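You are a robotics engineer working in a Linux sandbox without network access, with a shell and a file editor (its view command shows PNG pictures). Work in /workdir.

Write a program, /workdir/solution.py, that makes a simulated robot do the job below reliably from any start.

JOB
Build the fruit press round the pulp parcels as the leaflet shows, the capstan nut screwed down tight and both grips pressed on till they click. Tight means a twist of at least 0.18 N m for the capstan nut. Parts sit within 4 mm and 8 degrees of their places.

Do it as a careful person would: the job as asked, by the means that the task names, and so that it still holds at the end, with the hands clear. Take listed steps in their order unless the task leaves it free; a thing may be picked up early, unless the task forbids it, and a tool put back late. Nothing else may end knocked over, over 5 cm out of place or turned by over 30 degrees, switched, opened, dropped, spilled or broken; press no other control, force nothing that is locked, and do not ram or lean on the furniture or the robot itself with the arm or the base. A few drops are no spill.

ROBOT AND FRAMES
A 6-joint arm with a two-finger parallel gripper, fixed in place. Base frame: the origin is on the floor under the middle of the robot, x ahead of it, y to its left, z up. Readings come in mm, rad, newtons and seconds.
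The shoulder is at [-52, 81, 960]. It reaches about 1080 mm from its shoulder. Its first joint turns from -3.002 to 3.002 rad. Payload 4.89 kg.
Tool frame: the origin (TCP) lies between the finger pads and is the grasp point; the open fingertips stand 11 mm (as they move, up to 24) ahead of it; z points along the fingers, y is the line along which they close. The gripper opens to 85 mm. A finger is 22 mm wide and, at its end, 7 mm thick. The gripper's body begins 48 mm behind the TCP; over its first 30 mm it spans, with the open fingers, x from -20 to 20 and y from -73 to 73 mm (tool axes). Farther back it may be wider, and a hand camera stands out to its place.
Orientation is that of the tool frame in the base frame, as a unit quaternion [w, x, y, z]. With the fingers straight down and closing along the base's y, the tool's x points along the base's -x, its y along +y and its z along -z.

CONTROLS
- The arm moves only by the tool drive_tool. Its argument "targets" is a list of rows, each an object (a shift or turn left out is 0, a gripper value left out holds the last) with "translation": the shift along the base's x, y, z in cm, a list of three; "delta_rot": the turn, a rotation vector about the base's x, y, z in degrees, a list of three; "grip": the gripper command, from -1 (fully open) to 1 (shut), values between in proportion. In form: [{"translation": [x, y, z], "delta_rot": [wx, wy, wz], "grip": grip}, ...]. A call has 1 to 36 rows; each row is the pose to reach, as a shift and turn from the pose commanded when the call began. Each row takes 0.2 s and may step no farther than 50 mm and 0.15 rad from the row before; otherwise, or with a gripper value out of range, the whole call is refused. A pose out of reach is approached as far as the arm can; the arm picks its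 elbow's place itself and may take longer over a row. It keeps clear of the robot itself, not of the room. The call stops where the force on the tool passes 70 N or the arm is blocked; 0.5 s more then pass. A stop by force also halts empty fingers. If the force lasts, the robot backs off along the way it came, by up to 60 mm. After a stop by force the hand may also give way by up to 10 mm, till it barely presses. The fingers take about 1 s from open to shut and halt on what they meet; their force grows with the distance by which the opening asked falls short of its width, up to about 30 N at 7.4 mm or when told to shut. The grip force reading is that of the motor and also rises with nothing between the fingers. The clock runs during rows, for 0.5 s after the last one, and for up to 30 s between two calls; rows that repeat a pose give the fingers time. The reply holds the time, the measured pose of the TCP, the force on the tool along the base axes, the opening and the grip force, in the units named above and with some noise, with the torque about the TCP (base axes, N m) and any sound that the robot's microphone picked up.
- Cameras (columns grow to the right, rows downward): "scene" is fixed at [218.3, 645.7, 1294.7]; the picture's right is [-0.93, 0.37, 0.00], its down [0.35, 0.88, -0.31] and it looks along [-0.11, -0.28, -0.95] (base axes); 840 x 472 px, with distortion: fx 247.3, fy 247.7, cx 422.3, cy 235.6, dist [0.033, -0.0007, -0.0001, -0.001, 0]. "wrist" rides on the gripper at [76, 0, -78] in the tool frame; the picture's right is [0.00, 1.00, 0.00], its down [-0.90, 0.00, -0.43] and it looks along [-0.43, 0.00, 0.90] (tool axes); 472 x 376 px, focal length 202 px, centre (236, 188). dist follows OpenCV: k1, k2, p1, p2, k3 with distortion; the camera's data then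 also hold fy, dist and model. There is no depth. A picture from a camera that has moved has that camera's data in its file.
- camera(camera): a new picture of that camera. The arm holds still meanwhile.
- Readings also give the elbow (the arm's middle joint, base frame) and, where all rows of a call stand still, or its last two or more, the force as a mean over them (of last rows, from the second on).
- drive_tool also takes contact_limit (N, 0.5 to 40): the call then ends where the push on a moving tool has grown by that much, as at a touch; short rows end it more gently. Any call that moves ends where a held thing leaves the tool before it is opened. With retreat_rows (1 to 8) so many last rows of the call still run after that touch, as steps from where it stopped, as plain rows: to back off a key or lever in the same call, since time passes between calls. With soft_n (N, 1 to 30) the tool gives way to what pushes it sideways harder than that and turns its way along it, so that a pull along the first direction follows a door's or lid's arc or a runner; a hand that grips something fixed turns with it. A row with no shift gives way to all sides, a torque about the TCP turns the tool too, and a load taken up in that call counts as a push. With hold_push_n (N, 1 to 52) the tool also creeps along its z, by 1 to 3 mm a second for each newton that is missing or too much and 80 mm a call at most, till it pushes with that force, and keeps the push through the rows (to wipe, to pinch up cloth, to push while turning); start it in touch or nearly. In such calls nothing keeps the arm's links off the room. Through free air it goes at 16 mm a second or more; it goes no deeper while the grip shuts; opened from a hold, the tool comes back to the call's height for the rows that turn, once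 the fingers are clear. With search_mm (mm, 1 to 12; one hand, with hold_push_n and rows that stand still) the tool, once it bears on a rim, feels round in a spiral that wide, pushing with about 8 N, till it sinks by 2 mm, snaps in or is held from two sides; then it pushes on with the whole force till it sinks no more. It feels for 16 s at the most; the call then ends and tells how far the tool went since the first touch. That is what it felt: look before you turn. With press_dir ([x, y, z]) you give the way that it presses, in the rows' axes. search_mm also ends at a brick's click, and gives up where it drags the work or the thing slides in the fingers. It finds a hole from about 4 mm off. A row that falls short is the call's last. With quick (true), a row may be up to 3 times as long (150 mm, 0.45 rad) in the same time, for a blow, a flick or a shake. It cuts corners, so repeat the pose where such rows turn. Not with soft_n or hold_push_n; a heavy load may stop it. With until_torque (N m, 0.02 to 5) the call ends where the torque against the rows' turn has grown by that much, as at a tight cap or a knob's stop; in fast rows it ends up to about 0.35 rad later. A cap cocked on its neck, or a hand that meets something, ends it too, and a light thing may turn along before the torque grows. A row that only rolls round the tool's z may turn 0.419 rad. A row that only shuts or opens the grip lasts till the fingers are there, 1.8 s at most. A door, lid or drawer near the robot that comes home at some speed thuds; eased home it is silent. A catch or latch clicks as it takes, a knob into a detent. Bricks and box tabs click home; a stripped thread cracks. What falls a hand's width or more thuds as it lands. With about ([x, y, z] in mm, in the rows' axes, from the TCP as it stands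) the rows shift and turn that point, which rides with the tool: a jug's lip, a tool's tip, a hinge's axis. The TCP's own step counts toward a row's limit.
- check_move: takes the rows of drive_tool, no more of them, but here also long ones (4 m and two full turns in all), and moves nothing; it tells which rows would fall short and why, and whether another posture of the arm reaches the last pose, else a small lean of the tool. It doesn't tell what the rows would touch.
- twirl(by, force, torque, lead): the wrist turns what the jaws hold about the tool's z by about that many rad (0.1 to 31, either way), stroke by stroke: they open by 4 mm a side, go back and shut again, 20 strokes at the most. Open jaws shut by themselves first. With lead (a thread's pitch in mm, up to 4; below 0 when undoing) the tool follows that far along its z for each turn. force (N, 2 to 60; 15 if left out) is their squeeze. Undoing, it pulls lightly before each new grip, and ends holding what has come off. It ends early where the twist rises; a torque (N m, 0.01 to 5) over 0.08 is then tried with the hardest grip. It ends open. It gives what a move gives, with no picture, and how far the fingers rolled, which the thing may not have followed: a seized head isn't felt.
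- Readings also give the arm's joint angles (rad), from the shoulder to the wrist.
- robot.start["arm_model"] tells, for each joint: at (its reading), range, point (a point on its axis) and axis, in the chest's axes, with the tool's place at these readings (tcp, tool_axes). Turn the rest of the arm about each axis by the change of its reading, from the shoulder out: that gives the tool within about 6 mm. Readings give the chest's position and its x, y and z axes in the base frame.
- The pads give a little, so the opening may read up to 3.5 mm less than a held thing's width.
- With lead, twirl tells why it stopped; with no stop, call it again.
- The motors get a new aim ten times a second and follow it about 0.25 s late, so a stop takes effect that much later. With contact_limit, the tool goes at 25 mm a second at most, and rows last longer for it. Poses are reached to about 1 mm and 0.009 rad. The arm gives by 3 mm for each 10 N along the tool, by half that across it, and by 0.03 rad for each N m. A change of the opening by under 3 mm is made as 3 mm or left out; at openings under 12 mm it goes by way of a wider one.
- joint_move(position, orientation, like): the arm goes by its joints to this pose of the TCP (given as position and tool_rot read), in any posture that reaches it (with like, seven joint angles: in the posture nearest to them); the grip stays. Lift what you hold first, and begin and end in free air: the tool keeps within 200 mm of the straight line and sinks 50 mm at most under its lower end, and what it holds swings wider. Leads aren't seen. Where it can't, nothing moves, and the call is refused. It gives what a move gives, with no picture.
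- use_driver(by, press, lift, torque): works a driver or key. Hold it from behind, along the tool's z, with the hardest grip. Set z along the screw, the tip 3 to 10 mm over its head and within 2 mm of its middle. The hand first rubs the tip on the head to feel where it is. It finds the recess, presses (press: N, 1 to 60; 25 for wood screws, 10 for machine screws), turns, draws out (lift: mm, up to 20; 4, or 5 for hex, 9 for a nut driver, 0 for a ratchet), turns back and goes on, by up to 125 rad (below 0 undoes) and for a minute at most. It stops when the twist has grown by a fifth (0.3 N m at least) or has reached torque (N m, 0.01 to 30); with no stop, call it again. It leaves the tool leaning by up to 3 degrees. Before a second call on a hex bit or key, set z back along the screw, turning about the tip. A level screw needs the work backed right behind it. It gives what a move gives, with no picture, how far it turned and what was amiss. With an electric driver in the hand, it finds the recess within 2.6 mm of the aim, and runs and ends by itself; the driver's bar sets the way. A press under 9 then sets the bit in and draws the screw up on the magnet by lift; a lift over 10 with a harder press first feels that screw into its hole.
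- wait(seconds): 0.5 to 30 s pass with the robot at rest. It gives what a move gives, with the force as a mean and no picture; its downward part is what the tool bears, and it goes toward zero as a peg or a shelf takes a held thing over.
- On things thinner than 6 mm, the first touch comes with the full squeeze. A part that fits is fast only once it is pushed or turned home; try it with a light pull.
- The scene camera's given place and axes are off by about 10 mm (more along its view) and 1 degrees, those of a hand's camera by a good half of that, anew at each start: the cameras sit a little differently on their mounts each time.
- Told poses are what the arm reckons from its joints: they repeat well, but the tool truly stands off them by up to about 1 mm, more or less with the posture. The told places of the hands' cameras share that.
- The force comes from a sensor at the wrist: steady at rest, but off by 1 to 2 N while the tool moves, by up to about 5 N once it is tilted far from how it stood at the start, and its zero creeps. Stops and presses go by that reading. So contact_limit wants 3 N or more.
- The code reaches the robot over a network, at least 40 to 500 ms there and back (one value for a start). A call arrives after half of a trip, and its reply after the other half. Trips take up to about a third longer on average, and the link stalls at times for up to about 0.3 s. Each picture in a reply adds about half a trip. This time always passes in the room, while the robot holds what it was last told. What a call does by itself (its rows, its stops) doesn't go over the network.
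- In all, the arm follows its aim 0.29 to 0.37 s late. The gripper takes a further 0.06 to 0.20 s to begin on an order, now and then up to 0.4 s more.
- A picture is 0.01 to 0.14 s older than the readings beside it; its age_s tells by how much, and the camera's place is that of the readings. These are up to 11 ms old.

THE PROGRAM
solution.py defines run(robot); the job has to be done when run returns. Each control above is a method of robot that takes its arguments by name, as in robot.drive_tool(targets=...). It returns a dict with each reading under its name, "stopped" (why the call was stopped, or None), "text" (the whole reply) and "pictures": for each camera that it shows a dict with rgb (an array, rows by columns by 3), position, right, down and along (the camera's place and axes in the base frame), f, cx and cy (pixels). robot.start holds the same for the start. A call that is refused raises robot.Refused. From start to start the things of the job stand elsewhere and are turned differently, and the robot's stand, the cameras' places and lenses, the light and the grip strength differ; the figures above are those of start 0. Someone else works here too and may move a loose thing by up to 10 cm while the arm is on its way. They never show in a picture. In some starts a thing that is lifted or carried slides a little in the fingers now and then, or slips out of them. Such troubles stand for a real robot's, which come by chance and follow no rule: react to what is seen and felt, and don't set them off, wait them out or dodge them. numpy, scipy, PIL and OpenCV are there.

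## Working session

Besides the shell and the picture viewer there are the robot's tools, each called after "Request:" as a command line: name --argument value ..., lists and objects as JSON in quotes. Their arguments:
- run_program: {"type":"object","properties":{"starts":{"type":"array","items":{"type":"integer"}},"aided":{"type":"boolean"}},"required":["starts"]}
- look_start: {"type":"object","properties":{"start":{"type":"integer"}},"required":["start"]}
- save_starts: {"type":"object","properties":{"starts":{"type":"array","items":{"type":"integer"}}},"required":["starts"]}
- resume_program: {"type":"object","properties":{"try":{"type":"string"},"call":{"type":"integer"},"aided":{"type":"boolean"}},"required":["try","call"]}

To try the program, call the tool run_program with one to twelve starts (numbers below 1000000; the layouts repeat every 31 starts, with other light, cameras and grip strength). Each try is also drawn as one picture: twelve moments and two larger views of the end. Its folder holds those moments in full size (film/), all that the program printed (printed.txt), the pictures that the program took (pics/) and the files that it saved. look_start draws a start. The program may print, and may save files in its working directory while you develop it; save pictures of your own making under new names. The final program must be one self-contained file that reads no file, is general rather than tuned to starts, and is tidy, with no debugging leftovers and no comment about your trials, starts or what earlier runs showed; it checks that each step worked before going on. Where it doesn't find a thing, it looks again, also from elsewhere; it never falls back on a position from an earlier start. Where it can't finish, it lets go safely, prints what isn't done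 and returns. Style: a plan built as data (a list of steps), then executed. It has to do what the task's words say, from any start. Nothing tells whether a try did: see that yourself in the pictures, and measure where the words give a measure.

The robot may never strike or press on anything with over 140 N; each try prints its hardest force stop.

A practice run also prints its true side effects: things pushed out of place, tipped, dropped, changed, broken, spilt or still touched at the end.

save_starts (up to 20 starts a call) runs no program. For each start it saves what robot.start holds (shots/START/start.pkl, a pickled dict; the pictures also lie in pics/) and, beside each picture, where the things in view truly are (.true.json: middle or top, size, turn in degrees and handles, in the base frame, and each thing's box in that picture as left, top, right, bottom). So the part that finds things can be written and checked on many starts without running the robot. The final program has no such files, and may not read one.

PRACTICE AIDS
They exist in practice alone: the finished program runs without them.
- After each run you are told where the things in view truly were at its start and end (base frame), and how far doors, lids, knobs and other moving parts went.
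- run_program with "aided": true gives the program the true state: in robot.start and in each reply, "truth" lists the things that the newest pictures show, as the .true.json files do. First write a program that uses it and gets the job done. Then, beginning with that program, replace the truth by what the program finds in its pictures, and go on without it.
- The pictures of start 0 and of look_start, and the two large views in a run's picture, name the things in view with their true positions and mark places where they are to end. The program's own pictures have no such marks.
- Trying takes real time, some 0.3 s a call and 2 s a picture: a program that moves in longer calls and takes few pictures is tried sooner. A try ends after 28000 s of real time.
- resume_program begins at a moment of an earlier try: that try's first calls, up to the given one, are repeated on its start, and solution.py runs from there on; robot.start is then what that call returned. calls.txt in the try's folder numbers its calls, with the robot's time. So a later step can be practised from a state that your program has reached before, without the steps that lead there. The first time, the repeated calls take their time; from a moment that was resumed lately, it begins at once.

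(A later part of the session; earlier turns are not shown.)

```bash
cd /workdir && cat src/a_geom.py src/b_parts.py src/c_fit.py
```

```text
"""Builds the fruit press: finds the parts with the wrist camera and fits them in the leaflet's order."""
import itertools
import re
from collections import namedtuple
from functools import cached_property, lru_cache

import cv2
import numpy as np
from numpy.linalg import inv as inverse
from scipy.spatial import ConvexHull, cKDTree
from scipy.spatial.transform import Rotation

# ---------------------------------------------------------------- poses (4 x 4, mm and rad)

DEG = np.pi / 180
UP = np.array([0.0, 0.0, 1.0])


def shift(x=0.0, y=0.0, z=0.0):
    pose = np.eye(4)
    pose[:3, 3] = x, y, z
    return pose


def turn(x=0.0, y=0.0, z=0.0):
    pose = np.eye(4)
    pose[:3, :3] = cv2.Rodrigues(np.array([x, y, z], float))[0]
    return pose


def twist(six):
    return shift(*six[:3]) @ turn(*six[3:6])


def apply(pose, points):
    return np.asarray(points, float) @ pose[:3, :3].T + pose[:3, 3]


def rotvec(pose):
    return Rotation.from_matrix(pose[:3, :3]).as_rotvec()


def heading(pose):
    return np.arctan2(pose[1, 0], pose[0, 0])


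def wrap(angle):
    return (angle + np.pi) % (2 * np.pi) - np.pi


def norm(vector):
    return np.linalg.norm(vector, axis=-1)


def gap(a, b):
    """Level distance between the origins of two poses."""
    return norm(a[:2, 3] - b[:2, 3])


# ---------------------------------------------------------------- shapes made of convex solids

def box(x0, x1, y0, y1, z0, z1):
    return np.array(list(itertools.product((x0, x1), (y0, y1), (z0, z1))), float)


def arc(radius, start=0.0, end=360.0, count=37):
    angles = np.linspace(start, end, count) * DEG
    return radius * np.c_[np.cos(angles), np.sin(angles)]


def prism(outline, *heights):
    return np.array([(x, y, z) for z in heights for x, y in outline], float)


def lathe(profile, x=0.0, y=0.0, count=37):
    return np.vstack([prism(arc(r, count=count)[:-1] + (x, y), z) for r, z in profile])


def ring(radius, z, x=0.0, y=0.0):
    return prism(arc(radius, count=int(np.clip(2 * radius, 13, 73))) + (x, y), z)


def spun(solid, degrees):
    return apply(turn(z=degrees * DEG), solid)


def faces_of(solid):
    faces = ConvexHull(solid).equations
    return faces[np.unique(faces.round(4), axis=0, return_index=True)[1]]


def depth_outside(solids_faces, points):
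    """About how far each point lies outside the nearest of the convex solids; below 0 inside."""
    return np.min([(points @ faces[:, :-1].T + faces[:, -1]).max(1) for faces in solids_faces], 0)


class Shape:
    """Convex solids; hollow ones hide nothing, unseen ones only take up room; lines lie on top faces, bands on sides."""

    def __init__(self, solids, hollow=(), lines=(), bands=(), unseen=(), crease=28.0, step=2.0):
        self.solids, self.filled = list(solids) + list(hollow), list(solids) + list(unseen)
        self.faces = [faces_of(solid) for solid in solids]
        self.corners = np.vstack(self.solids + list(lines) + list(bands))
        edges, first = [], 0
        for solid in self.solids:
            hull = ConvexHull(solid)
            for one, others in enumerate(hull.neighbors):
                for other in others[others > one]:
                    left, right = hull.equations[one, :3], hull.equations[other, :3]
                    if left @ right < 0.9999:
                        ends = np.intersect1d(hull.simplices[one], hull.simplices[other])
                        edges.append((*(ends + first), *left, *right, left @ right < np.cos(crease * DEG)))
            first += len(solid)
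        for number, line in enumerate([*lines, *bands]):
            facing = [UP if number < len(lines) else np.cross(run, UP) for run in np.diff(line, axis=0)]
            edges += [(first + i, first + i + 1, *normal, *normal, True) for i, normal in enumerate(facing)]
            first += len(line)
        edges = np.array(edges)
        ends = edges[:, :2].astype(int)
        lengths = norm(self.corners[ends[:, 1]] - self.corners[ends[:, 0]])
        counts = np.maximum(1, np.round(lengths / step)).astype(int)
        self.share = np.concatenate([(np.arange(n) + 0.5) / n for n in counts])[:, None]
        self.ends, edges = np.repeat(ends, counts, 0), np.repeat(edges, counts, 0)
        start, end = self.corners[self.ends[:, 0]], self.corners[self.ends[:, 1]]
        self.points = start + self.share * (end - start)
        self.tangents = (end - start) / norm(end - start)[:, None]
        self.left, self.right, self.sharp = edges[:, 2:5], edges[:, 5:8], edges[:, 8] > 0
        self.middle = (self.corners.min(0) + self.corners.max(0)) / 2
        self.radius = norm(self.corners - self.middle).max()

    @cached_property
    def skin(self):
        """Points spread over the whole surface."""
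        cell = 3.0 if self.radius < 200 else 12.0
        points = [self.points]
        for solid in self.filled:
            for triangle in solid[ConvexHull(solid).simplices]:
                count = int(norm(triangle - np.roll(triangle, 1, 0)).max() / cell) + 1
                points.append(np.array([(i, j, count - i - j) for i in range(count + 1)
                                        for j in range(count + 1 - i)]) @ triangle / count)
        points = np.vstack(points)
        return points[np.unique(np.round(points / cell), axis=0, return_index=True)[1]]

    def edges_facing(self, eye):
        """Indices of the edge points that lie on a crease or on the outline, seen from the eye."""
        rays = eye - self.points
        left, right = (rays * self.left).sum(1) > 0, (rays * self.right).sum(1) > 0
        return np.flatnonzero((left != right) | (self.sharp & left))

    def hides(self, eye, points, swell):
        """Which points the solids, swollen by so many mm, hide from the eye."""
        hidden = np.zeros(len(points), bool)
        rays = points - eye
        along = np.clip(rays @ (self.middle - eye) / (rays * rays).sum(1), 0, 1)
        near = np.flatnonzero(norm(eye + along[:, None] * rays - self.middle) < self.radius + 3)
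        for faces in self.faces if len(near) else ():
            start = points[near] @ faces[:, :3].T + faces[:, 3] - swell
            slope = faces[:, :3] @ eye + faces[:, 3] - swell - start
            cross = -start / np.where(np.abs(slope) < 1e-9, 1e-9, slope)
            enter = np.where(slope < 0, cross, 0).max(1).clip(0)
            leave = np.where(slope >= 0, cross, 1).min(1)
            hidden[near] |= enter < leave
        return hidden


def hand_solids(opening):
    """The gripper's pads and links at this opening, then its body and camera, in the tool frame."""
    side = opening / 2
    reach = np.sqrt(57.5 ** 2 - (side - 5.7) ** 2)
    swing = np.arctan2(37, 44) - np.arctan2(side - 5.7, reach)
    tip, joint = reach - 33.2, np.array([side + 7.5, reach - 77.5])
    outer = joint + (18, -6.5)
    knuckle = np.array([30.6, -83.5]) + turn(z=swing)[:2, :2] @ (31.5, -3.7)

    def link(half_width, *pivots):
        return [(x, *(pivot + rim)) for x in (-half_width, half_width)
                for pivot in pivots for rim in arc(6.5, 0, 315, 8)]

    pad = [(x, side + y, tip + z) for x in (-11, 11) for y, z in ((0, 0), (7, 0), (13, -30), (13, -38), (0, -38))]
    finger = [pad, link(13.5, joint, outer), link(19.5, joint, np.array([13.2, -77.5])),
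              link(13.5, outer, knuckle), link(8, knuckle, np.array([30.6, -83.5]))]
    camera = [(x, y, z) for y in (-15, 15) for x, z in ((68, -93), (93, -81), (105, -106), (80, -118))]
    stalk = [(x, y, z) for y in (-7, 7) for x, z in ((30, -136), (30, -122), (80, -100), (80, -114))]
    body = [np.vstack([box(-16, 16, -22, 22, -50, -48), box(-16, 16, -41, 41, -92, -76)]),
            lathe([(39, -290), (39, -98), (30, -88)], count=13), box(-57, -30, -19, 19, -126, -83), camera, stalk]
    fingers = [np.array(part) * (1, sign, 1) for part in finger for sign in (1, -1)]
    return fingers + [np.array(part, float) for part in body]


# ---------------------------------------------------------------- the parts, each in its own frame

FLOOR, SPINDLE_TOP = 56.0, 212.0
EYE_X, EYE_Y, EYE_TOP, STAVE = 83.7, 11.6, 80.0, 25.0
PIN_X, ARM_TOP, PIN_TOP = 55.5, 10.2, 25.0
PRONG = 29.0


def pan_shape():
    lug = [(x, y, z) for y in (-7, 7) for x, z in ((70.8, FLOOR), (79.2, FLOOR), (79.2, 64.2), (74.2, 64.2))]
    rib = [(x, y, z) for x in (61.2, 72.3) for y, z in ((-1.3, FLOOR), (1.3, FLOOR), (0, 64.7))]
    spout = [(side * x, -y, z) for side in (1, -1)
             for x, y, z in ((16.7, 97, 65), (13.7, 97, 54), (11.1, 127, 56.2), (9.1, 127, 48))]
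    spindle = lathe([(6.9, FLOOR), (6.9, 208), (4.5, SPINDLE_TOP)], count=25)
    feet = [spun(lathe([(13, 0), (8, 12)], 98, 0, 9), 45 + 90 * k) for k in range(4)]
    return Shape([spindle, np.array(spout)] + [spun(lug, 45 + 90 * k) for k in range(4)] + [spun(rib, 0), spun(rib, 180)],
                 hollow=[lathe([(94, 52.8), (98.4, 67.1)], count=73)], lines=[ring(94.3, 67.1)],
                 unseen=feet + [lathe([(94, 52), (94, FLOOR)])])


def washer_shape(radius, thickness, hub, height):
    return Shape([lathe([(radius, 0), (radius, thickness)], count=49), lathe([(hub, thickness), (hub, height)])],
                 lines=[ring(7.8, height)], step=1.5)


def parcel_shape():
    def outline(inset):
        start = np.arcsin((19.6 + inset) / (55.5 - inset)) / DEG
        bow = arc(55.5 - inset, start, 180 - start, 21)
        return np.vstack([bow, [(bow[-1, 0] + 3.6, 14.5 + inset), (bow[0, 0] - 3.6, 14.5 + inset)]]) - (0, 35)
    layers = ((3.7, 0), (1.1, 1.8), (0, 6.1))
    return Shape([np.vstack([prism(outline(inset), z, 58 - z) for inset, z in layers])], crease=80)


def half_shape():
    def stave(k):
        start, end = 90 + STAVE * k - 10.75 - 1.6 * (k == -3), 90 + STAVE * k + 10.75 + 1.6 * (k == 3)
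        return prism(np.vstack([arc(69.3, start, end, 5), arc(60.6, end, start, 2)]) - (0, 40), 0, 84.8)
    eyes = [lathe([(8.5, 56.1), (8.5, EYE_TOP)], x, EYE_Y - 40, 25) for x in (EYE_X, -EYE_X)]
    return Shape([stave(k) for k in range(-3, 4)] + eyes,
                 lines=[ring(5.7, EYE_TOP, x, EYE_Y - 40) for x in (EYE_X, -EYE_X)],
                 bands=[prism(arc(71.05, 2.55, 177.45, 29) - (0, 40), z) for z in (14.65, 28.4, 61.85, 74.65)])


def board_shape():
    def tooth(*section):
        return np.array([(x, y, z) for y in (-8.1, 8.1) for x, z in section], float)
    outer = tooth((38.6, 29.2), (39.7, 35), (42.3, 35), (42.3, 29.2))
    return Shape([prism(arc(58, 1.5, 178.5, 25) - (0, 29.5), 0, 11.5), box(-42.3, 42.3, -8.1, 8.1, 11.5, 29.2),
                  tooth((-9.1, 29.2), (-8.8, 35), (8.8, 35), (9.1, 29.2)), outer, outer * (-1, 1, 1)])


def nut_shape():
    ends = [lathe([(radius, low), (radius, high)], x, 0, 21) for x in (PIN_X, -PIN_X)
            for radius, low, high in ((10.8, 0, ARM_TOP), (3.2, ARM_TOP, PIN_TOP))]
    return Shape([lathe([(14.7, 0), (14.7, 28)]), box(-PIN_X, PIN_X, -6.9, 6.9, 0.1, ARM_TOP - 0.1)] + ends,
                 lines=[ring(7.5, 28)], step=1.5)


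def staple_shape():
    prongs = [lathe([(1.2, 0), (2.4, 2.5), (2.4, PRONG)], x, 0, 17) for x in (EYE_Y, -EYE_Y)]
    return Shape([box(-17.3, 17.3, -3.6, 3.6, PRONG, 50)] + prongs, step=1.0)


SHAPES = {
    "pan": pan_shape(),
    "disc": washer_shape(58.5, 3.5, 12.4, 36),
    "parcel": parcel_shape(),
    "half": half_shape(),
    "staple": staple_shape(),
    "holder": Shape([box(-30, 30, -35, 35, 0, 20)]),
    "board": board_shape(),
    "block": Shape([box(-45.8, 45.8, -11.85, 11.85, 0.2, 23.7)]),
    "plate": washer_shape(42, 5.9, 15.9, 18),
    "nut": nut_shape(),
    "grip": Shape([lathe([(9.6, 0), (10.55, 14), (11.7, 30.5), (11.4, 36), (9.55, 41.3)], count=25)], crease=40, step=1.0),
}
SHAPES["bowl"] = Shape(SHAPES["pan"].solids[:1], hollow=SHAPES["pan"].solids[-1:], lines=[ring(94.3, 67.1)])
RACK_SEATS = [shift(0, y, 4) for y in (20, -20)]
SHAPES["rack"] = Shape(SHAPES["holder"].solids + [apply(seat, SHAPES["staple"].solids[0]) for seat in RACK_SEATS])
SHAPES["leaflet"] = Shape([np.array([(x, y, z) for y in (-217, 217) for x, z in ((0, 0), (147, 273), (190, 0))], float)], step=9)

# How many times a part looks the same in a turn about its z axis; round ones count as ROUND.
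ROUND = 24
SYMMETRY = {"disc": ROUND, "plate": ROUND, "grip": ROUND, "block": 2, "staple": 2, "nut": 2, "rack": 2, "holder": 2}
# How a part lies on the table where it does not stand on its base.
LYING = {"grip": shift(0, 21, 9.6) @ turn(x=86.1 * DEG)}
# Changes of pose that leave a part's outline much the same.
LOOKALIKES = {"half": [shift(y=-40) @ turn(z=side * STAVE * DEG) @ shift(y=40) for side in (1, -1)],
              "grip": [inverse(LYING["grip"]) @ turn(z=np.pi) @ LYING["grip"]]}
# Colours as (mean, spread) of log red/green, log green/blue and log red, all relative to the table top.
RED = ((0.95, 0.06, -0.15), (0.33, 0.08, 0.5))
PINE = ((0.26, 0.43, 0.0), (0.07, 0.11, 0.28))
BRASS = ((0.32, 1.1, 0.0), (0.14, 0.3, 0.35))
IRON = ((0.05, -0.03, -1.25), (0.07, 0.09, 0.36))
COLOURS = {
    "pan": [RED],
    "nut": [RED],
    "parcel": [((0.14, 0.21, 0.05), (0.045, 0.055, 0.22))],
    "half": [((0.37, 0.5, -0.3), (0.07, 0.12, 0.38)), ((0.15, 0.12, -1.25), (0.12, 0.18, 0.25))],
    "board": [PINE],
    "holder": [PINE],
    "rack": [PINE, BRASS],
    "staple": [BRASS],
    "block": [((0.42, 0.32, -0.6), (0.075, 0.09, 0.36))],
    "plate": [IRON],
    "grip": [((0.46, 0.38, 0.0), (0.12, 0.17, 0.2))],
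    "leaflet": [((0.45, 0.2, -0.3), (0.17, 0.17, 0.6)), ((0.2, 0.2, -0.1), (0.05, 0.1, 0.5))],
}


# ---------------------------------------------------------------- fitting shapes to pictures

class View:
    """A wrist picture with the told place of its camera and the state of the hand."""

    def __init__(self, picture, tool, opening):
        self.rgb = np.ascontiguousarray(picture["rgb"])
        self.focal, self.centre = picture["f"], np.array([picture["cx"], picture["cy"]]) - 0.5
        self.told = shift(*picture["position"])
        axes = np.c_[picture["right"], picture["down"], picture["along"]]
        self.told[:3, :3] = Rotation.from_matrix(axes).as_matrix()
        self.camera, self.tool, self.opening = self.told, tool, opening
        self.hand = Shape(hand_solids(opening)[:10], step=50)
        mix = np.array([[0.3, 0.5, 0.2], [0.8, -0.8, 0], [0, 0.6, -0.6]], np.float32)
        self.tones = self.rgb.astype(np.float32) @ mix.T
        self.maps = {}

    def project(self, points, camera=None):
        local = apply(inverse(self.camera if camera is None else camera), points)
        return local[..., :2] / np.maximum(local[..., 2:], 1.0) * self.focal + self.centre

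    def inside(self, pixels, margin=3):
        return ((pixels > margin) & (pixels < np.array(self.rgb.shape[1::-1]) - 1 - margin)).all(-1)

    def on_level(self, pixels, z):
        """Where the rays through these pixels meet the level plane at height z."""
        flat = (np.asarray(pixels, float) - self.centre) / self.focal
        rays = np.concatenate([flat, np.ones_like(flat[..., :1])], -1) @ self.camera[:3, :3].T
        return self.camera[:3, 3] + rays * (z - self.camera[2, 3]) / np.minimum(rays[..., 2:], -1e-3)

    def visible(self, shape, pose, others=()):
        """Indices of the shape's edge points that this picture should show."""
        eye = self.camera[:3, 3]
        index = shape.edges_facing(apply(inverse(pose), eye))
        index = index[self.inside(self.project(apply(pose, shape.points[index])))]
        screens = [(shape, pose, -0.15), (self.hand, self.tool, 1.2)] + [(*other, 0.3) for other in others]
        for screen, place, swell in screens:
            points = apply(inverse(place) @ pose, shape.points[index])
            index = index[~screen.hides(apply(inverse(place), eye), points, swell)]
        return index

    def find_edges(self, points, tangents, reach):
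        """Looks across each expected edge; gives the best edge's pixel, the normal and the edge's contrast."""
        pixels = self.project(points)
        along = self.project(points + 0.5 * tangents) - pixels
        foreshortened = norm(along) < 0.1 * self.focal / norm(points - self.camera[:3, 3])
        along /= norm(along)[:, None] + 1e-9
        normals = along[:, ::-1] * (1, -1)
        offsets = np.arange(-np.ceil(reach) - 1.5, np.ceil(reach) + 1.6, 0.5)
        grid = pixels[:, None] + offsets[:, None] * normals[:, None]
        profile = sum(cv2.remap(self.tones, (grid + side * along[:, None]).astype(np.float32), None,
                                cv2.INTER_CUBIC, borderMode=cv2.BORDER_REPLICATE) for side in (-1, 0, 1)) / 3
        slope = norm(profile[:, 2:] - profile[:, :-2])
        before, here, after = slope[:, :-2], slope[:, 1:-1], slope[:, 2:]
        offsets = offsets[2:-2]
        merit = np.where((here >= before) & (here > after), np.sqrt(here), 0) * np.exp(-(offsets / reach) ** 2)
        best = (np.arange(len(points)), merit.argmax(1))
        bend = np.minimum(before[best] - 2 * here[best] + after[best], -1e-6)
        offset = offsets[best[1]] + np.clip(0.25 * (before[best] - after[best]) / bend, -0.5, 0.5)
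        contrast = np.where((merit[best] > 0) & ~foreshortened, here[best], 0)
        return pixels + offset[:, None] * normals, normals, contrast


def fit_edges(scene, spread, reaches):
    """Finds the numbers x, each expected within its spread of 0, that lay the shapes on the pictures' edges.

    scene(x) lists (view, camera pose, shape, shape's pose, other shapes that may hide it).
    Gives x, the share of the expected edge points that were found and their count.
    """
    spread = np.asarray(spread, float)
    x, agreement, count = np.zeros(len(spread)), 0.0, 0
    for reach in reaches:
        found = []
        for view, camera, shape, pose, others in scene(x):
            view.camera = camera
            index = view.visible(shape, pose, others)
            found.append((index, *view.find_edges(apply(pose, shape.points[index]),
                                                  shape.tangents[index] @ pose[:3, :3].T, reach))
                         if len(index) else (index, np.zeros((0, 2)), np.zeros((0, 2)), np.zeros(0)))
        contrast = np.concatenate([entry[3] for entry in found])
        count = len(contrast)
        if count < 12:
            return x, 0.0, count
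        trust = contrast ** 2 / (contrast ** 2 + 8.0 ** 2)

        def misses(values):
            return np.concatenate([((view.project(apply(pose, shape.points[index]), camera) - pixels) * normals).sum(1)
                                   for (view, camera, shape, pose, _), (index, pixels, normals, _)
                                   in zip(scene(values), found)])

        miss = misses(x)
        slopes = np.array([(misses(x + 1e-3 * step) - miss) * 1e3 for step in np.diag(spread)]).T
        change, scale = np.zeros(len(x)), max(0.35, 0.25 * reach)
        for _ in range(6):
            weight = trust / (1 + ((miss + slopes @ change) / scale) ** 2) / (3 * scale) ** 2
            normal = slopes.T @ (slopes * weight[:, None]) + np.eye(len(x))
            change = -np.linalg.solve(normal, slopes.T @ (weight * miss) + x / spread)
        x = x + change * spread
        agreement = np.mean(trust * (np.abs(miss + slopes @ change) < 0.7))
    return x, agreement, count
```

```bash
cd /workdir && cat src/d_find.py src/e_arm.py
```

```text
# ---------------------------------------------------------------- finding parts in pictures

class Thing:
    """Something on the table or on the press, with the pose it is believed to have."""

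    def __init__(self, kind, pose, score=1.0):
        self.kind, self.pose, self.score = kind, pose, score
        self.shape = SHAPES[kind]

    @property
    def middle(self):
        return apply(self.pose, self.shape.middle)

    @property
    def top(self):
        return apply(self.pose, self.shape.corners)[:, 2].max()


def screens(things):
    return [(thing.shape, thing.pose) for thing in things]


def nudged(pose, dx, dy, dz, yaw):
    return shift(*pose[:3, 3] + (dx, dy, dz)) @ turn(z=yaw) @ shift(*-pose[:3, 3]) @ pose


def silhouette(view, solids, pose, corner=(0, 0), size=None):
    mask = np.zeros(view.rgb.shape[:2] if size is None else (size, size), np.float32)
    for solid in solids:
        outline = np.clip(view.project(apply(pose, solid)) - corner, -4000, 4000)
        cv2.fillConvexPoly(mask, cv2.convexHull((outline * 8).astype(np.int32)), 1.0, cv2.LINE_8, 3)
    return mask


def fringe(mask, width):
    return cv2.dilate(mask, cv2.getStructuringElement(cv2.MORPH_ELLIPSE, (2 * width + 1,) * 2)) - mask


def table_tint(view):
    """The commonest nearly grey tint in the picture, as log red/green and log green/blue."""
    logs = np.log(view.rgb[:230].reshape(-1, 3) + 4.0)
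    tints = -np.diff(logs[(logs[:, 1] > 4.3) & (logs.max(1) < 5.5)])
    counts, bins, _ = np.histogram2d(*tints.T, bins=50, range=[(-0.25, 0.25)] * 2)
    peak = np.unravel_index(cv2.GaussianBlur(counts, None, 1.5).argmax(), counts.shape)
    return bins[list(peak)] + 0.005


class Finder:
    """Finds parts that rest on the table, by colour, outline and edges."""

    def __init__(self, table, tint):
        self.table, self.tint, self.top = table, tint, faces_of(arc(2000))

    def likeness(self, view, kind):
        """How much each pixel looks like the part, from 0 to 1, and NaN where the hand is in the way."""
        if kind not in view.maps:
            logs = np.log(view.rgb.astype(np.float32) + 4)
            tint = -np.diff(logs) - self.tint.astype(np.float32)
            free = cv2.dilate(silhouette(view, hand_solids(view.opening)[:11], view.tool), np.ones((5, 5))) == 0
            grey = free & (np.abs(tint).max(-1) < 0.06) & (logs[..., 1] > 4.2)
            light = logs[..., 0] - (np.median(logs[..., 0][grey]) if grey.any() else 5.1)
            if kind == "table":
                like = (np.abs(tint).max(-1) < 0.11) & (light > -1.0)
            elif kind == "disc":
                dots = cv2.morphologyEx(light, cv2.MORPH_BLACKHAT, np.ones((7, 7)))
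                plain = (np.abs(cv2.blur(tint, (5, 5)) - (0.04, 0.01)).max(-1) < 0.09) & (cv2.blur(light, (7, 7)) > -0.6)
                like = np.clip(cv2.blur(cv2.dilate(dots, np.ones((7, 7))) * plain, (5, 5)) * 4 - 0.25, 0, 1)
            else:
                colour = np.dstack([tint, light])
                like = np.max([1 / (1 + ((((colour - mean) / spread) ** 2).sum(-1) / 6) ** 3)
                               for mean, spread in COLOURS[kind]], 0)
            view.maps[kind] = np.where(free, like, np.nan).astype(np.float32)
        return view.maps[kind]

    def at_points(self, views, kind, points):
        """The likeness at a grid of points in the room, averaged over the pictures that show them."""
        values = np.array([cv2.remap(self.likeness(view, kind), view.project(points).astype(np.float32), None,
                                     cv2.INTER_NEAREST, borderValue=np.nan) for view in views])
        return np.nansum(values, 0) / (np.isfinite(values).sum(0) + 0.3)

    def grid(self, centre, span, height, cell=3.0):
        steps = np.arange(-span, span, cell)
        x, y = np.meshgrid(centre[0] + steps, centre[1] + steps)
        return np.dstack([x, y, np.full_like(x, self.table + height)])

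    def resting(self, kind, point, yaw):
        return shift(point[0], point[1], self.table) @ turn(z=yaw) @ LYING.get(kind, np.eye(4))

    def find_top(self, views, centre):
        """Outlines the table top, so that the floor is not taken for a part."""
        points = self.grid(centre, 900, 0, 6.0)
        bare = cv2.morphologyEx((self.at_points(views, "table", points) > 0.6).astype(np.uint8), cv2.MORPH_OPEN, np.ones((5, 5)))
        _, labels, stats, _ = cv2.connectedComponentsWithStats(bare)
        if len(stats) > 1:
            outline = points[labels == 1 + stats[1:, cv2.CC_STAT_AREA].argmax(), :2].astype(np.float32)
            self.top = faces_of(cv2.approxPolyDP(cv2.convexHull(outline), 6, True)[:, 0])

    def likely_spots(self, views, kind, centre, span, count):
        """The places where a patch of the part's colour and size stands out."""
        corners = apply(LYING.get(kind, np.eye(4)), SHAPES[kind].corners)
        extent = np.ptp(corners, axis=0)
        points = self.grid(centre, span, {"pan": FLOOR, "disc": 3}.get(kind, 0.6 * extent[2]))
        over_top = depth_outside([self.top], points[..., :2].reshape(-1, 2)).reshape(points.shape[:2]) < 0
        like = (self.at_points(views, kind, points) * over_top).astype(np.float32)
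        size = 0.11 * np.sqrt(extent[0] * extent[1])
        patch = cv2.GaussianBlur(like, None, size) - cv2.GaussianBlur(like, None, 2.2 * size)
        peaks = (patch >= cv2.dilate(patch, np.ones((int(3 * size),) * 2))) & (patch > 0.05)
        peaks &= norm(points[..., :2] - SHOULDER[:2]) < FARTHEST
        return points[peaks][np.argsort(-patch[peaks])][:count]

    def best_views(self, views, kind, point):
        """The pictures that show the surroundings of the point, the clearest first."""
        around = np.asarray(point) + prism(arc(0.7 * SHAPES[kind].radius, count=13), 0)[None]
        ranked = []
        for view in views:
            ray = view.camera[:3, 3] - point
            shown = np.isfinite(cv2.remap(self.likeness(view, kind), view.project(around).astype(np.float32), None,
                                          cv2.INTER_NEAREST, borderValue=np.nan)).mean()
            if shown > 0.6:
                ranked.append((shown ** 3 * ray[2] / (ray @ ray), view))
        return [view for _, view in sorted(ranked, key=lambda entry: -entry[0])]

    def sweep(self, view, kind, point):
        """Slides and turns the part's outline over the picture near the point; gives the best distinct poses."""
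        shape = SHAPES[kind]
        scale = view.focal / norm(view.camera[:3, 3] - point)
        centre = view.project(point).round()
        half, play = int(1.5 * shape.radius * scale) + 8, int((8 + 0.4 * min(shape.radius, 100)) * scale) + 2
        patch = cv2.warpAffine(self.likeness(view, kind), np.c_[np.eye(2), half + play - centre], (2 * (half + play) + 1,) * 2,
                               flags=cv2.INTER_NEAREST, borderValue=np.nan)
        patch = np.nan_to_num(patch, nan=0.3)
        repeats = 1 if kind in LYING else SYMMETRY.get(kind, 1)
        tries = []
        for yaw in np.arange(0, 2 * np.pi / repeats, 10 * DEG if repeats < ROUND else 7):
            pose = self.resting(kind, point, yaw)
            mask = silhouette(view, shape.solids[kind == "pan":], pose, centre - half, 2 * half + 1)
            rim = fringe(mask, max(2, int(7 * scale)))
            match = cv2.matchTemplate(patch, mask / (mask.sum() + 1) - rim / (rim.sum() + 1), cv2.TM_CCORR)
            _, score, _, spot = cv2.minMaxLoc(match)
            moved = view.on_level([centre, centre + spot - play], point[2])
            tries.append((score, shift(*moved[1] - moved[0]) @ pose))
        scores = np.array([score for score, _ in tries])
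        peaks = np.flatnonzero((scores >= np.roll(scores, 1)) & (scores >= np.roll(scores, -1))
                               & (scores > max(0.25, scores.max() - 0.12)))
        return [tries[i][1] for i in sorted(peaks, key=lambda i: -scores[i])[:3]]

    def contrast(self, view, kind, pose):
        """How much more the inside of the part's outline looks like it than the fringe outside does."""
        like, mask = self.likeness(view, kind), silhouette(view, SHAPES[kind].solids[kind == "pan":], pose)
        inner, outer = (like[(area > 0) & np.isfinite(like)] for area in (mask, fringe(mask, 4)))
        return inner.mean() - outer.mean() if len(inner) and len(outer) else 0.0

    def rated(self, views, kind, pose):
        """The part that fits the pictures near this pose, scored by its edges and its colour."""
        fitted, agreement, _ = refine(views, kind, pose, (8, 8, 0.7, 0.15), (6, 4, 3, 2, 1.5))
        if agreement < 0.6 and SHAPES[kind].radius > 50:
            fitted, agreement, _ = max((fitted, agreement, 0), refine(views, kind, pose, (14, 14, 0.7, 0.2), (15, 12, 9, 6, 3, 1.5)),
                                       key=lambda fit: fit[1])
        contrast = np.mean([self.contrast(view, kind, fitted) for view in views])
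        return Thing(kind, fitted, agreement + 0.5 * contrast if agreement > 0.3 and contrast > 0.2 else 0.0)

    def best_fit(self, views, kind, poses):
        """The best scoring part near one of these poses or near a pose that looks like it."""
        best = max((self.rated(views, kind, pose) for pose in poses), key=lambda thing: thing.score)
        for _ in range(3 if best.score else 0):
            rivals = [self.rated(views, kind, best.pose @ change) for change in LOOKALIKES.get(kind, ())]
            rival = max([best] + rivals, key=lambda thing: thing.score)
            if rival is best:
                break
            best = rival
        return best

    def find(self, views, kind, centre, span, count=9):
        """Everything within the span of the centre that may be such a part, the likeliest first."""
        found = []
        for spot in self.likely_spots(views, kind, centre, span, count):
            chosen = self.best_views(views, kind, spot)[:3]
            poses = self.sweep(chosen[0], kind, spot) if chosen else []
            if poses:
                found.append(self.best_fit(chosen, kind, poses))
        return sorted((thing for thing in found if thing.score > 0.55), key=lambda thing: -thing.score)

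    def find_leaflet(self, views, pan):
        """The leaflet's stand behind the pan, told by its three rows of four drawings."""
        out = bearing(pan[:3, 3])
        centre = pan[:3, 3] + 250 * np.array([np.cos(out), np.sin(out), 0])
        rows = [(back, cv2.GaussianBlur(self.at_points(views, "leaflet", self.grid(centre, 600, height, 6.0)), None, 1.5))
                for back, height in ((22, 41), (64, 119), (105, 195))]
        best = (0.2, None)
        for yaw in out + np.arange(-60, 61, 3) * DEG:
            total = np.zeros((100, 100))
            for back, like in rows:
                for side in range(-4, 5):
                    x, y = 50 + np.round(turn(z=yaw)[:2, :2] @ (back, 52.5 * side) / 6).astype(int)
                    total += like[y:y + 100, x:x + 100] * (1 / 12 if side % 2 else -1 / 15)
            if total.max() > best[0]:
                y, x = np.unravel_index(total.argmax(), total.shape)
                best = (total.max(), self.resting("leaflet", centre + (6 * x - 300, 6 * y - 300, 0), yaw))
        return None if best[1] is None else Thing("leaflet", best[1], best[0])


def refine(views, kind, pose, spread, reaches, others=()):
    """Shifts a part and turns it about the upright until its edges fit the pictures."""
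    def scene(x):
        return [(view, view.camera, SHAPES[kind], nudged(pose, *x), others) for view in views]
    x, agreement, count = fit_edges(scene, spread, reaches)
    return nudged(pose, *x), agreement, count


def overlap(one, other):
    """Whether two things would take up the same room."""
    if norm(one.middle - other.middle) > one.shape.radius + other.shape.radius:
        return False
    return any((depth_outside(a.shape.faces, apply(inverse(a.pose) @ b.pose, b.shape.skin[::3])) < -1.5).mean() > 0.03
               for a, b in ((one, other), (other, one))) or norm(one.middle - other.middle) < 12


def choose(candidates, wanted, known):
    """Picks the best candidates, as many of each kind as are wanted, that leave room for each other."""
    chosen = []
    for thing in sorted(candidates, key=lambda thing: -thing.score):
        if (sum(other.kind == thing.kind for other in chosen) < wanted.count(thing.kind)
                and not any(overlap(thing, other) for other in known + chosen)):
            chosen.append(thing)
    return chosen


# ---------------------------------------------------------------- the arm

SHOULDER = np.array([60.0, 0.0, 960.0])
UPPER_ARM, FOREARM, WRIST_SIDE, WRIST_LINK, TOOL_LENGTH = 425.0, 392.0, 134.0, 100.0, 242.0
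ROLL_LIMIT, FARTHEST = 2.92, 1150.0
FINGERS_DOWN = turn(y=np.pi)


class Trouble(Exception):
    """A step can't be done."""


class Setback(Trouble):
    """Something went wrong that another go may mend."""


def wrist_axes(position, pointing):
    """The wrist's centre, the axis of the lifting joints and the wrist's middle link, for a TCP and finger direction."""
    centre = position - TOOL_LENGTH * pointing
    x, y, _ = centre - SHOULDER
    swivel = np.arctan2(y, x) - np.arcsin(min(1.0, WRIST_SIDE / np.hypot(x, y)))
    side = np.array([-np.sin(swivel), np.cos(swivel), 0.0])
    link = np.cross(pointing, side)
    return centre, side, link / norm(link)


class Posture:
    """How the arm stands, elbow up, with the tool at a pose."""

    def __init__(self, tool):
        centre, side, link = wrist_axes(tool[:3, 3], tool[:3, 2])
        wrist = centre - WRIST_LINK * link - WRIST_SIDE * side
        span = norm(wrist - SHOULDER)
        self.roll = np.arctan2(np.cross(-link, tool[:3, 0]) @ tool[:3, 2], -link @ tool[:3, 0])
        self.slack = UPPER_ARM + FOREARM - span
        self.possible = self.slack > 2.5 and span > 260 and abs(self.roll) < ROLL_LIMIT and abs(tool[:3, 2] @ side) < 0.86
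        out = (wrist - SHOULDER) / span
        ahead = (span ** 2 + UPPER_ARM ** 2 - FOREARM ** 2) / (2 * span)
        elbow = SHOULDER + ahead * out + np.sqrt(max(0.0, UPPER_ARM ** 2 - ahead ** 2)) * np.cross(out, side)
        corner = wrist + WRIST_SIDE * side
        self.links = [(elbow, wrist, 50), (wrist - 20 * side, corner, 45), (corner - 20 * link, centre, 45),
                      (elbow, elbow + 160 * side, 65)]


def bearing(point):
    return np.arctan2(point[1] - SHOULDER[1], point[0] - SHOULDER[0])


def distance_out(point):
    return norm(np.asarray(point)[:2] - SHOULDER[:2])


def polar(angle, radius, z):
    return np.array([SHOULDER[0] + radius * np.cos(angle), radius * np.sin(angle), z])


def hand_pose(point, yaw, tilt=0.0):
    """The tool at a point, its camera on the side away from yaw, its fingers tilted towards yaw."""
    return shift(*point) @ turn(z=yaw) @ turn(y=-tilt) @ FINGERS_DOWN


def raised(pose, by):
    return shift(z=by) @ pose


def within_reach(pose):
    """The pose, drawn in towards the robot as far as it has to be."""
    for _ in range(12):
        lack = 2.7 - Posture(pose).slack
        if lack < 0.1:
            break
        pose = shift(*(SHOULDER - polar(bearing(pose[:3, 3]), lack, SHOULDER[2]))) @ pose
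    return pose


def path(start, end, step=45.0):
    """Poses from start to end that swing round the robot and keep the last joint within its range."""
    ends = [np.array([bearing(pose[:3, 3]), distance_out(pose[:3, 3]), pose[2, 3], *pose[:3, 2], Posture(pose).roll])
            for pose in (start, end)]

    def at(share):
        blend = ends[0] + share * (ends[1] - ends[0])
        pose = shift(*polar(*blend[:3]))
        pointing = blend[3:6] / norm(blend[3:6])
        link = wrist_axes(pose[:3, 3], pointing)[2]
        pose[:3, :3] = np.c_[-link, np.cross(link, pointing), pointing]
        return within_reach(pose @ turn(z=blend[6]))

    probes = [at(share) for share in np.linspace(0, 1, 9)]
    rows = 8 * max(max(norm(a[:3, 3] - b[:3, 3]) / step, norm(rotvec(inverse(a) @ b)) / 0.125)
                   for a, b in zip(probes, probes[1:]))
    count = max(1, int(np.ceil(rows)))
    return [at((i + 1) / count) for i in range(count)]


class Arm:
    """The robot's controls in terms of poses, with the latest readings."""

    def __init__(self, robot):
        self.robot = robot
        self.mount_error, self.clicks = np.eye(4), 0
        self.read(robot.start)
        self.aim, self.doubt = self.tool, 1.0
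        self.mounts = [inverse(self.tool) @ View(robot.start["pictures"]["wrist"], self.tool, self.opening).told]

    def read(self, reply):
        w, x, y, z = reply["tool_rot"]
        self.tool = shift(*reply["position"])
        self.tool[:3, :3] = Rotation.from_quat([x, y, z, w]).as_matrix()
        self.opening, self.stopped = reply["opening"], reply.get("stopped")
        self.clicks += bool(re.search(r"heard:.*(snap|click)", reply.get("text", "")))

    @property
    def mount(self):
        """The camera's told pose in the tool frame, averaged to get rid of the readings' rounding."""
        return self.mounts[0] @ twist(np.mean([[*change[:3, 3], *rotvec(change)] for change in
                                               inverse(self.mounts[0]) @ np.array(self.mounts)], 0))

    def look(self):
        view = View(self.robot.camera(camera="wrist")["pictures"]["wrist"], self.tool, self.opening)
        if len(self.mounts) < 20:
            self.mounts.append(inverse(self.tool) @ view.told)
        self.tool = view.tool = view.told @ inverse(self.mount)
        view.camera = view.told @ self.mount_error
        return view

    def follow(self, poses, opening=None, **options):
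        """Drives through the poses; tells whether it got to the last one."""
        for first in range(0, len(poses), 36):
            batch = poses[first:first + 36]
            rows = [{"translation": ((pose[:3, 3] - self.aim[:3, 3]) / 10).tolist(),
                     "delta_rot": (rotvec(pose @ inverse(self.aim)) / DEG).tolist()} for pose in batch]
            if opening is not None:
                rows[0]["grip"] = float(np.clip(1 - opening / 42.5, -1, 1))
            self.read(self.robot.drive_tool(targets=rows, **options))
            if self.stopped:
                self.forget_aim(batch[0] if norm(rotvec(inverse(batch[0]) @ batch[-1])) < 0.02 else self.tool)
                return False
            self.aim = batch[-1]
        return True

    def forget_aim(self, turned_like=None):
        """After a stop, takes the measured place for the commanded one."""
        self.aim, self.doubt = (self.tool if turned_like is None else turned_like).copy(), 4.0
        self.aim[:3, 3] = self.tool[:3, 3]

    def move(self, *targets, opening=None, step=45.0):
        """Goes through free air to each target in turn."""
        poses = [self.aim]
        for target in targets:
            poses += path(poses[-1], target, step)
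        if not self.follow(poses[1:], opening):
            raise Setback("the arm was stopped: " + self.stopped)
        gain = max(0.15, self.doubt / (self.doubt + 1))
        offset = inverse(self.aim) @ self.tool
        self.aim, self.doubt = self.aim @ twist(gain * np.r_[offset[:3, 3], rotvec(offset)]), gain

    def feel(self, target, limit, slow_start=0.0, slow_end=6.0):
        """Goes straight to the target, slowest at both ends; tells whether something pushed back on the way."""
        start, length = self.aim, norm(target[:3, 3] - self.aim[:3, 3])
        change, done, poses = rotvec(target @ inverse(start)), 0.0, []
        while done < length or not poses:
            done += 1.5 if done < slow_start or done > length - slow_end - 5 else 5.0
            share = min(1.0, done / max(length, 1e-6))
            poses.append(turn(*share * change) @ start)
            poses[-1][:3, 3] = start[:3, 3] + share * (target[:3, 3] - start[:3, 3])
        return not self.follow(poses, contact_limit=limit)

    def press_down(self, force, **options):
        """Bears down with this force for a second, or for as long as a search takes."""
        before = self.aim
        self.follow([before] * 5, hold_push_n=force, press_dir=[0, 0, -1], **options)
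        self.forget_aim(before)

    def twirl(self, **options):
        """Turns what is between the fingers; tells whether it got tight."""
        self.read(self.robot.twirl(**options))
        self.forget_aim()
        return "torque" in (self.stopped or "")

    def set_opening(self, opening):
        self.follow([self.aim], opening)

    def rest(self):
        self.read(self.robot.wait(seconds=0.5))

    def aimed_at(self, point, yaw, elevation, distance):
        """The tool pose from which the camera looks at the point, towards yaw and down by the elevation."""
        camera = shift(*point) @ turn(z=yaw) @ turn(y=elevation + np.pi / 2) @ turn(z=np.pi / 2) @ shift(z=-distance)
        return camera @ inverse(self.mount)
```

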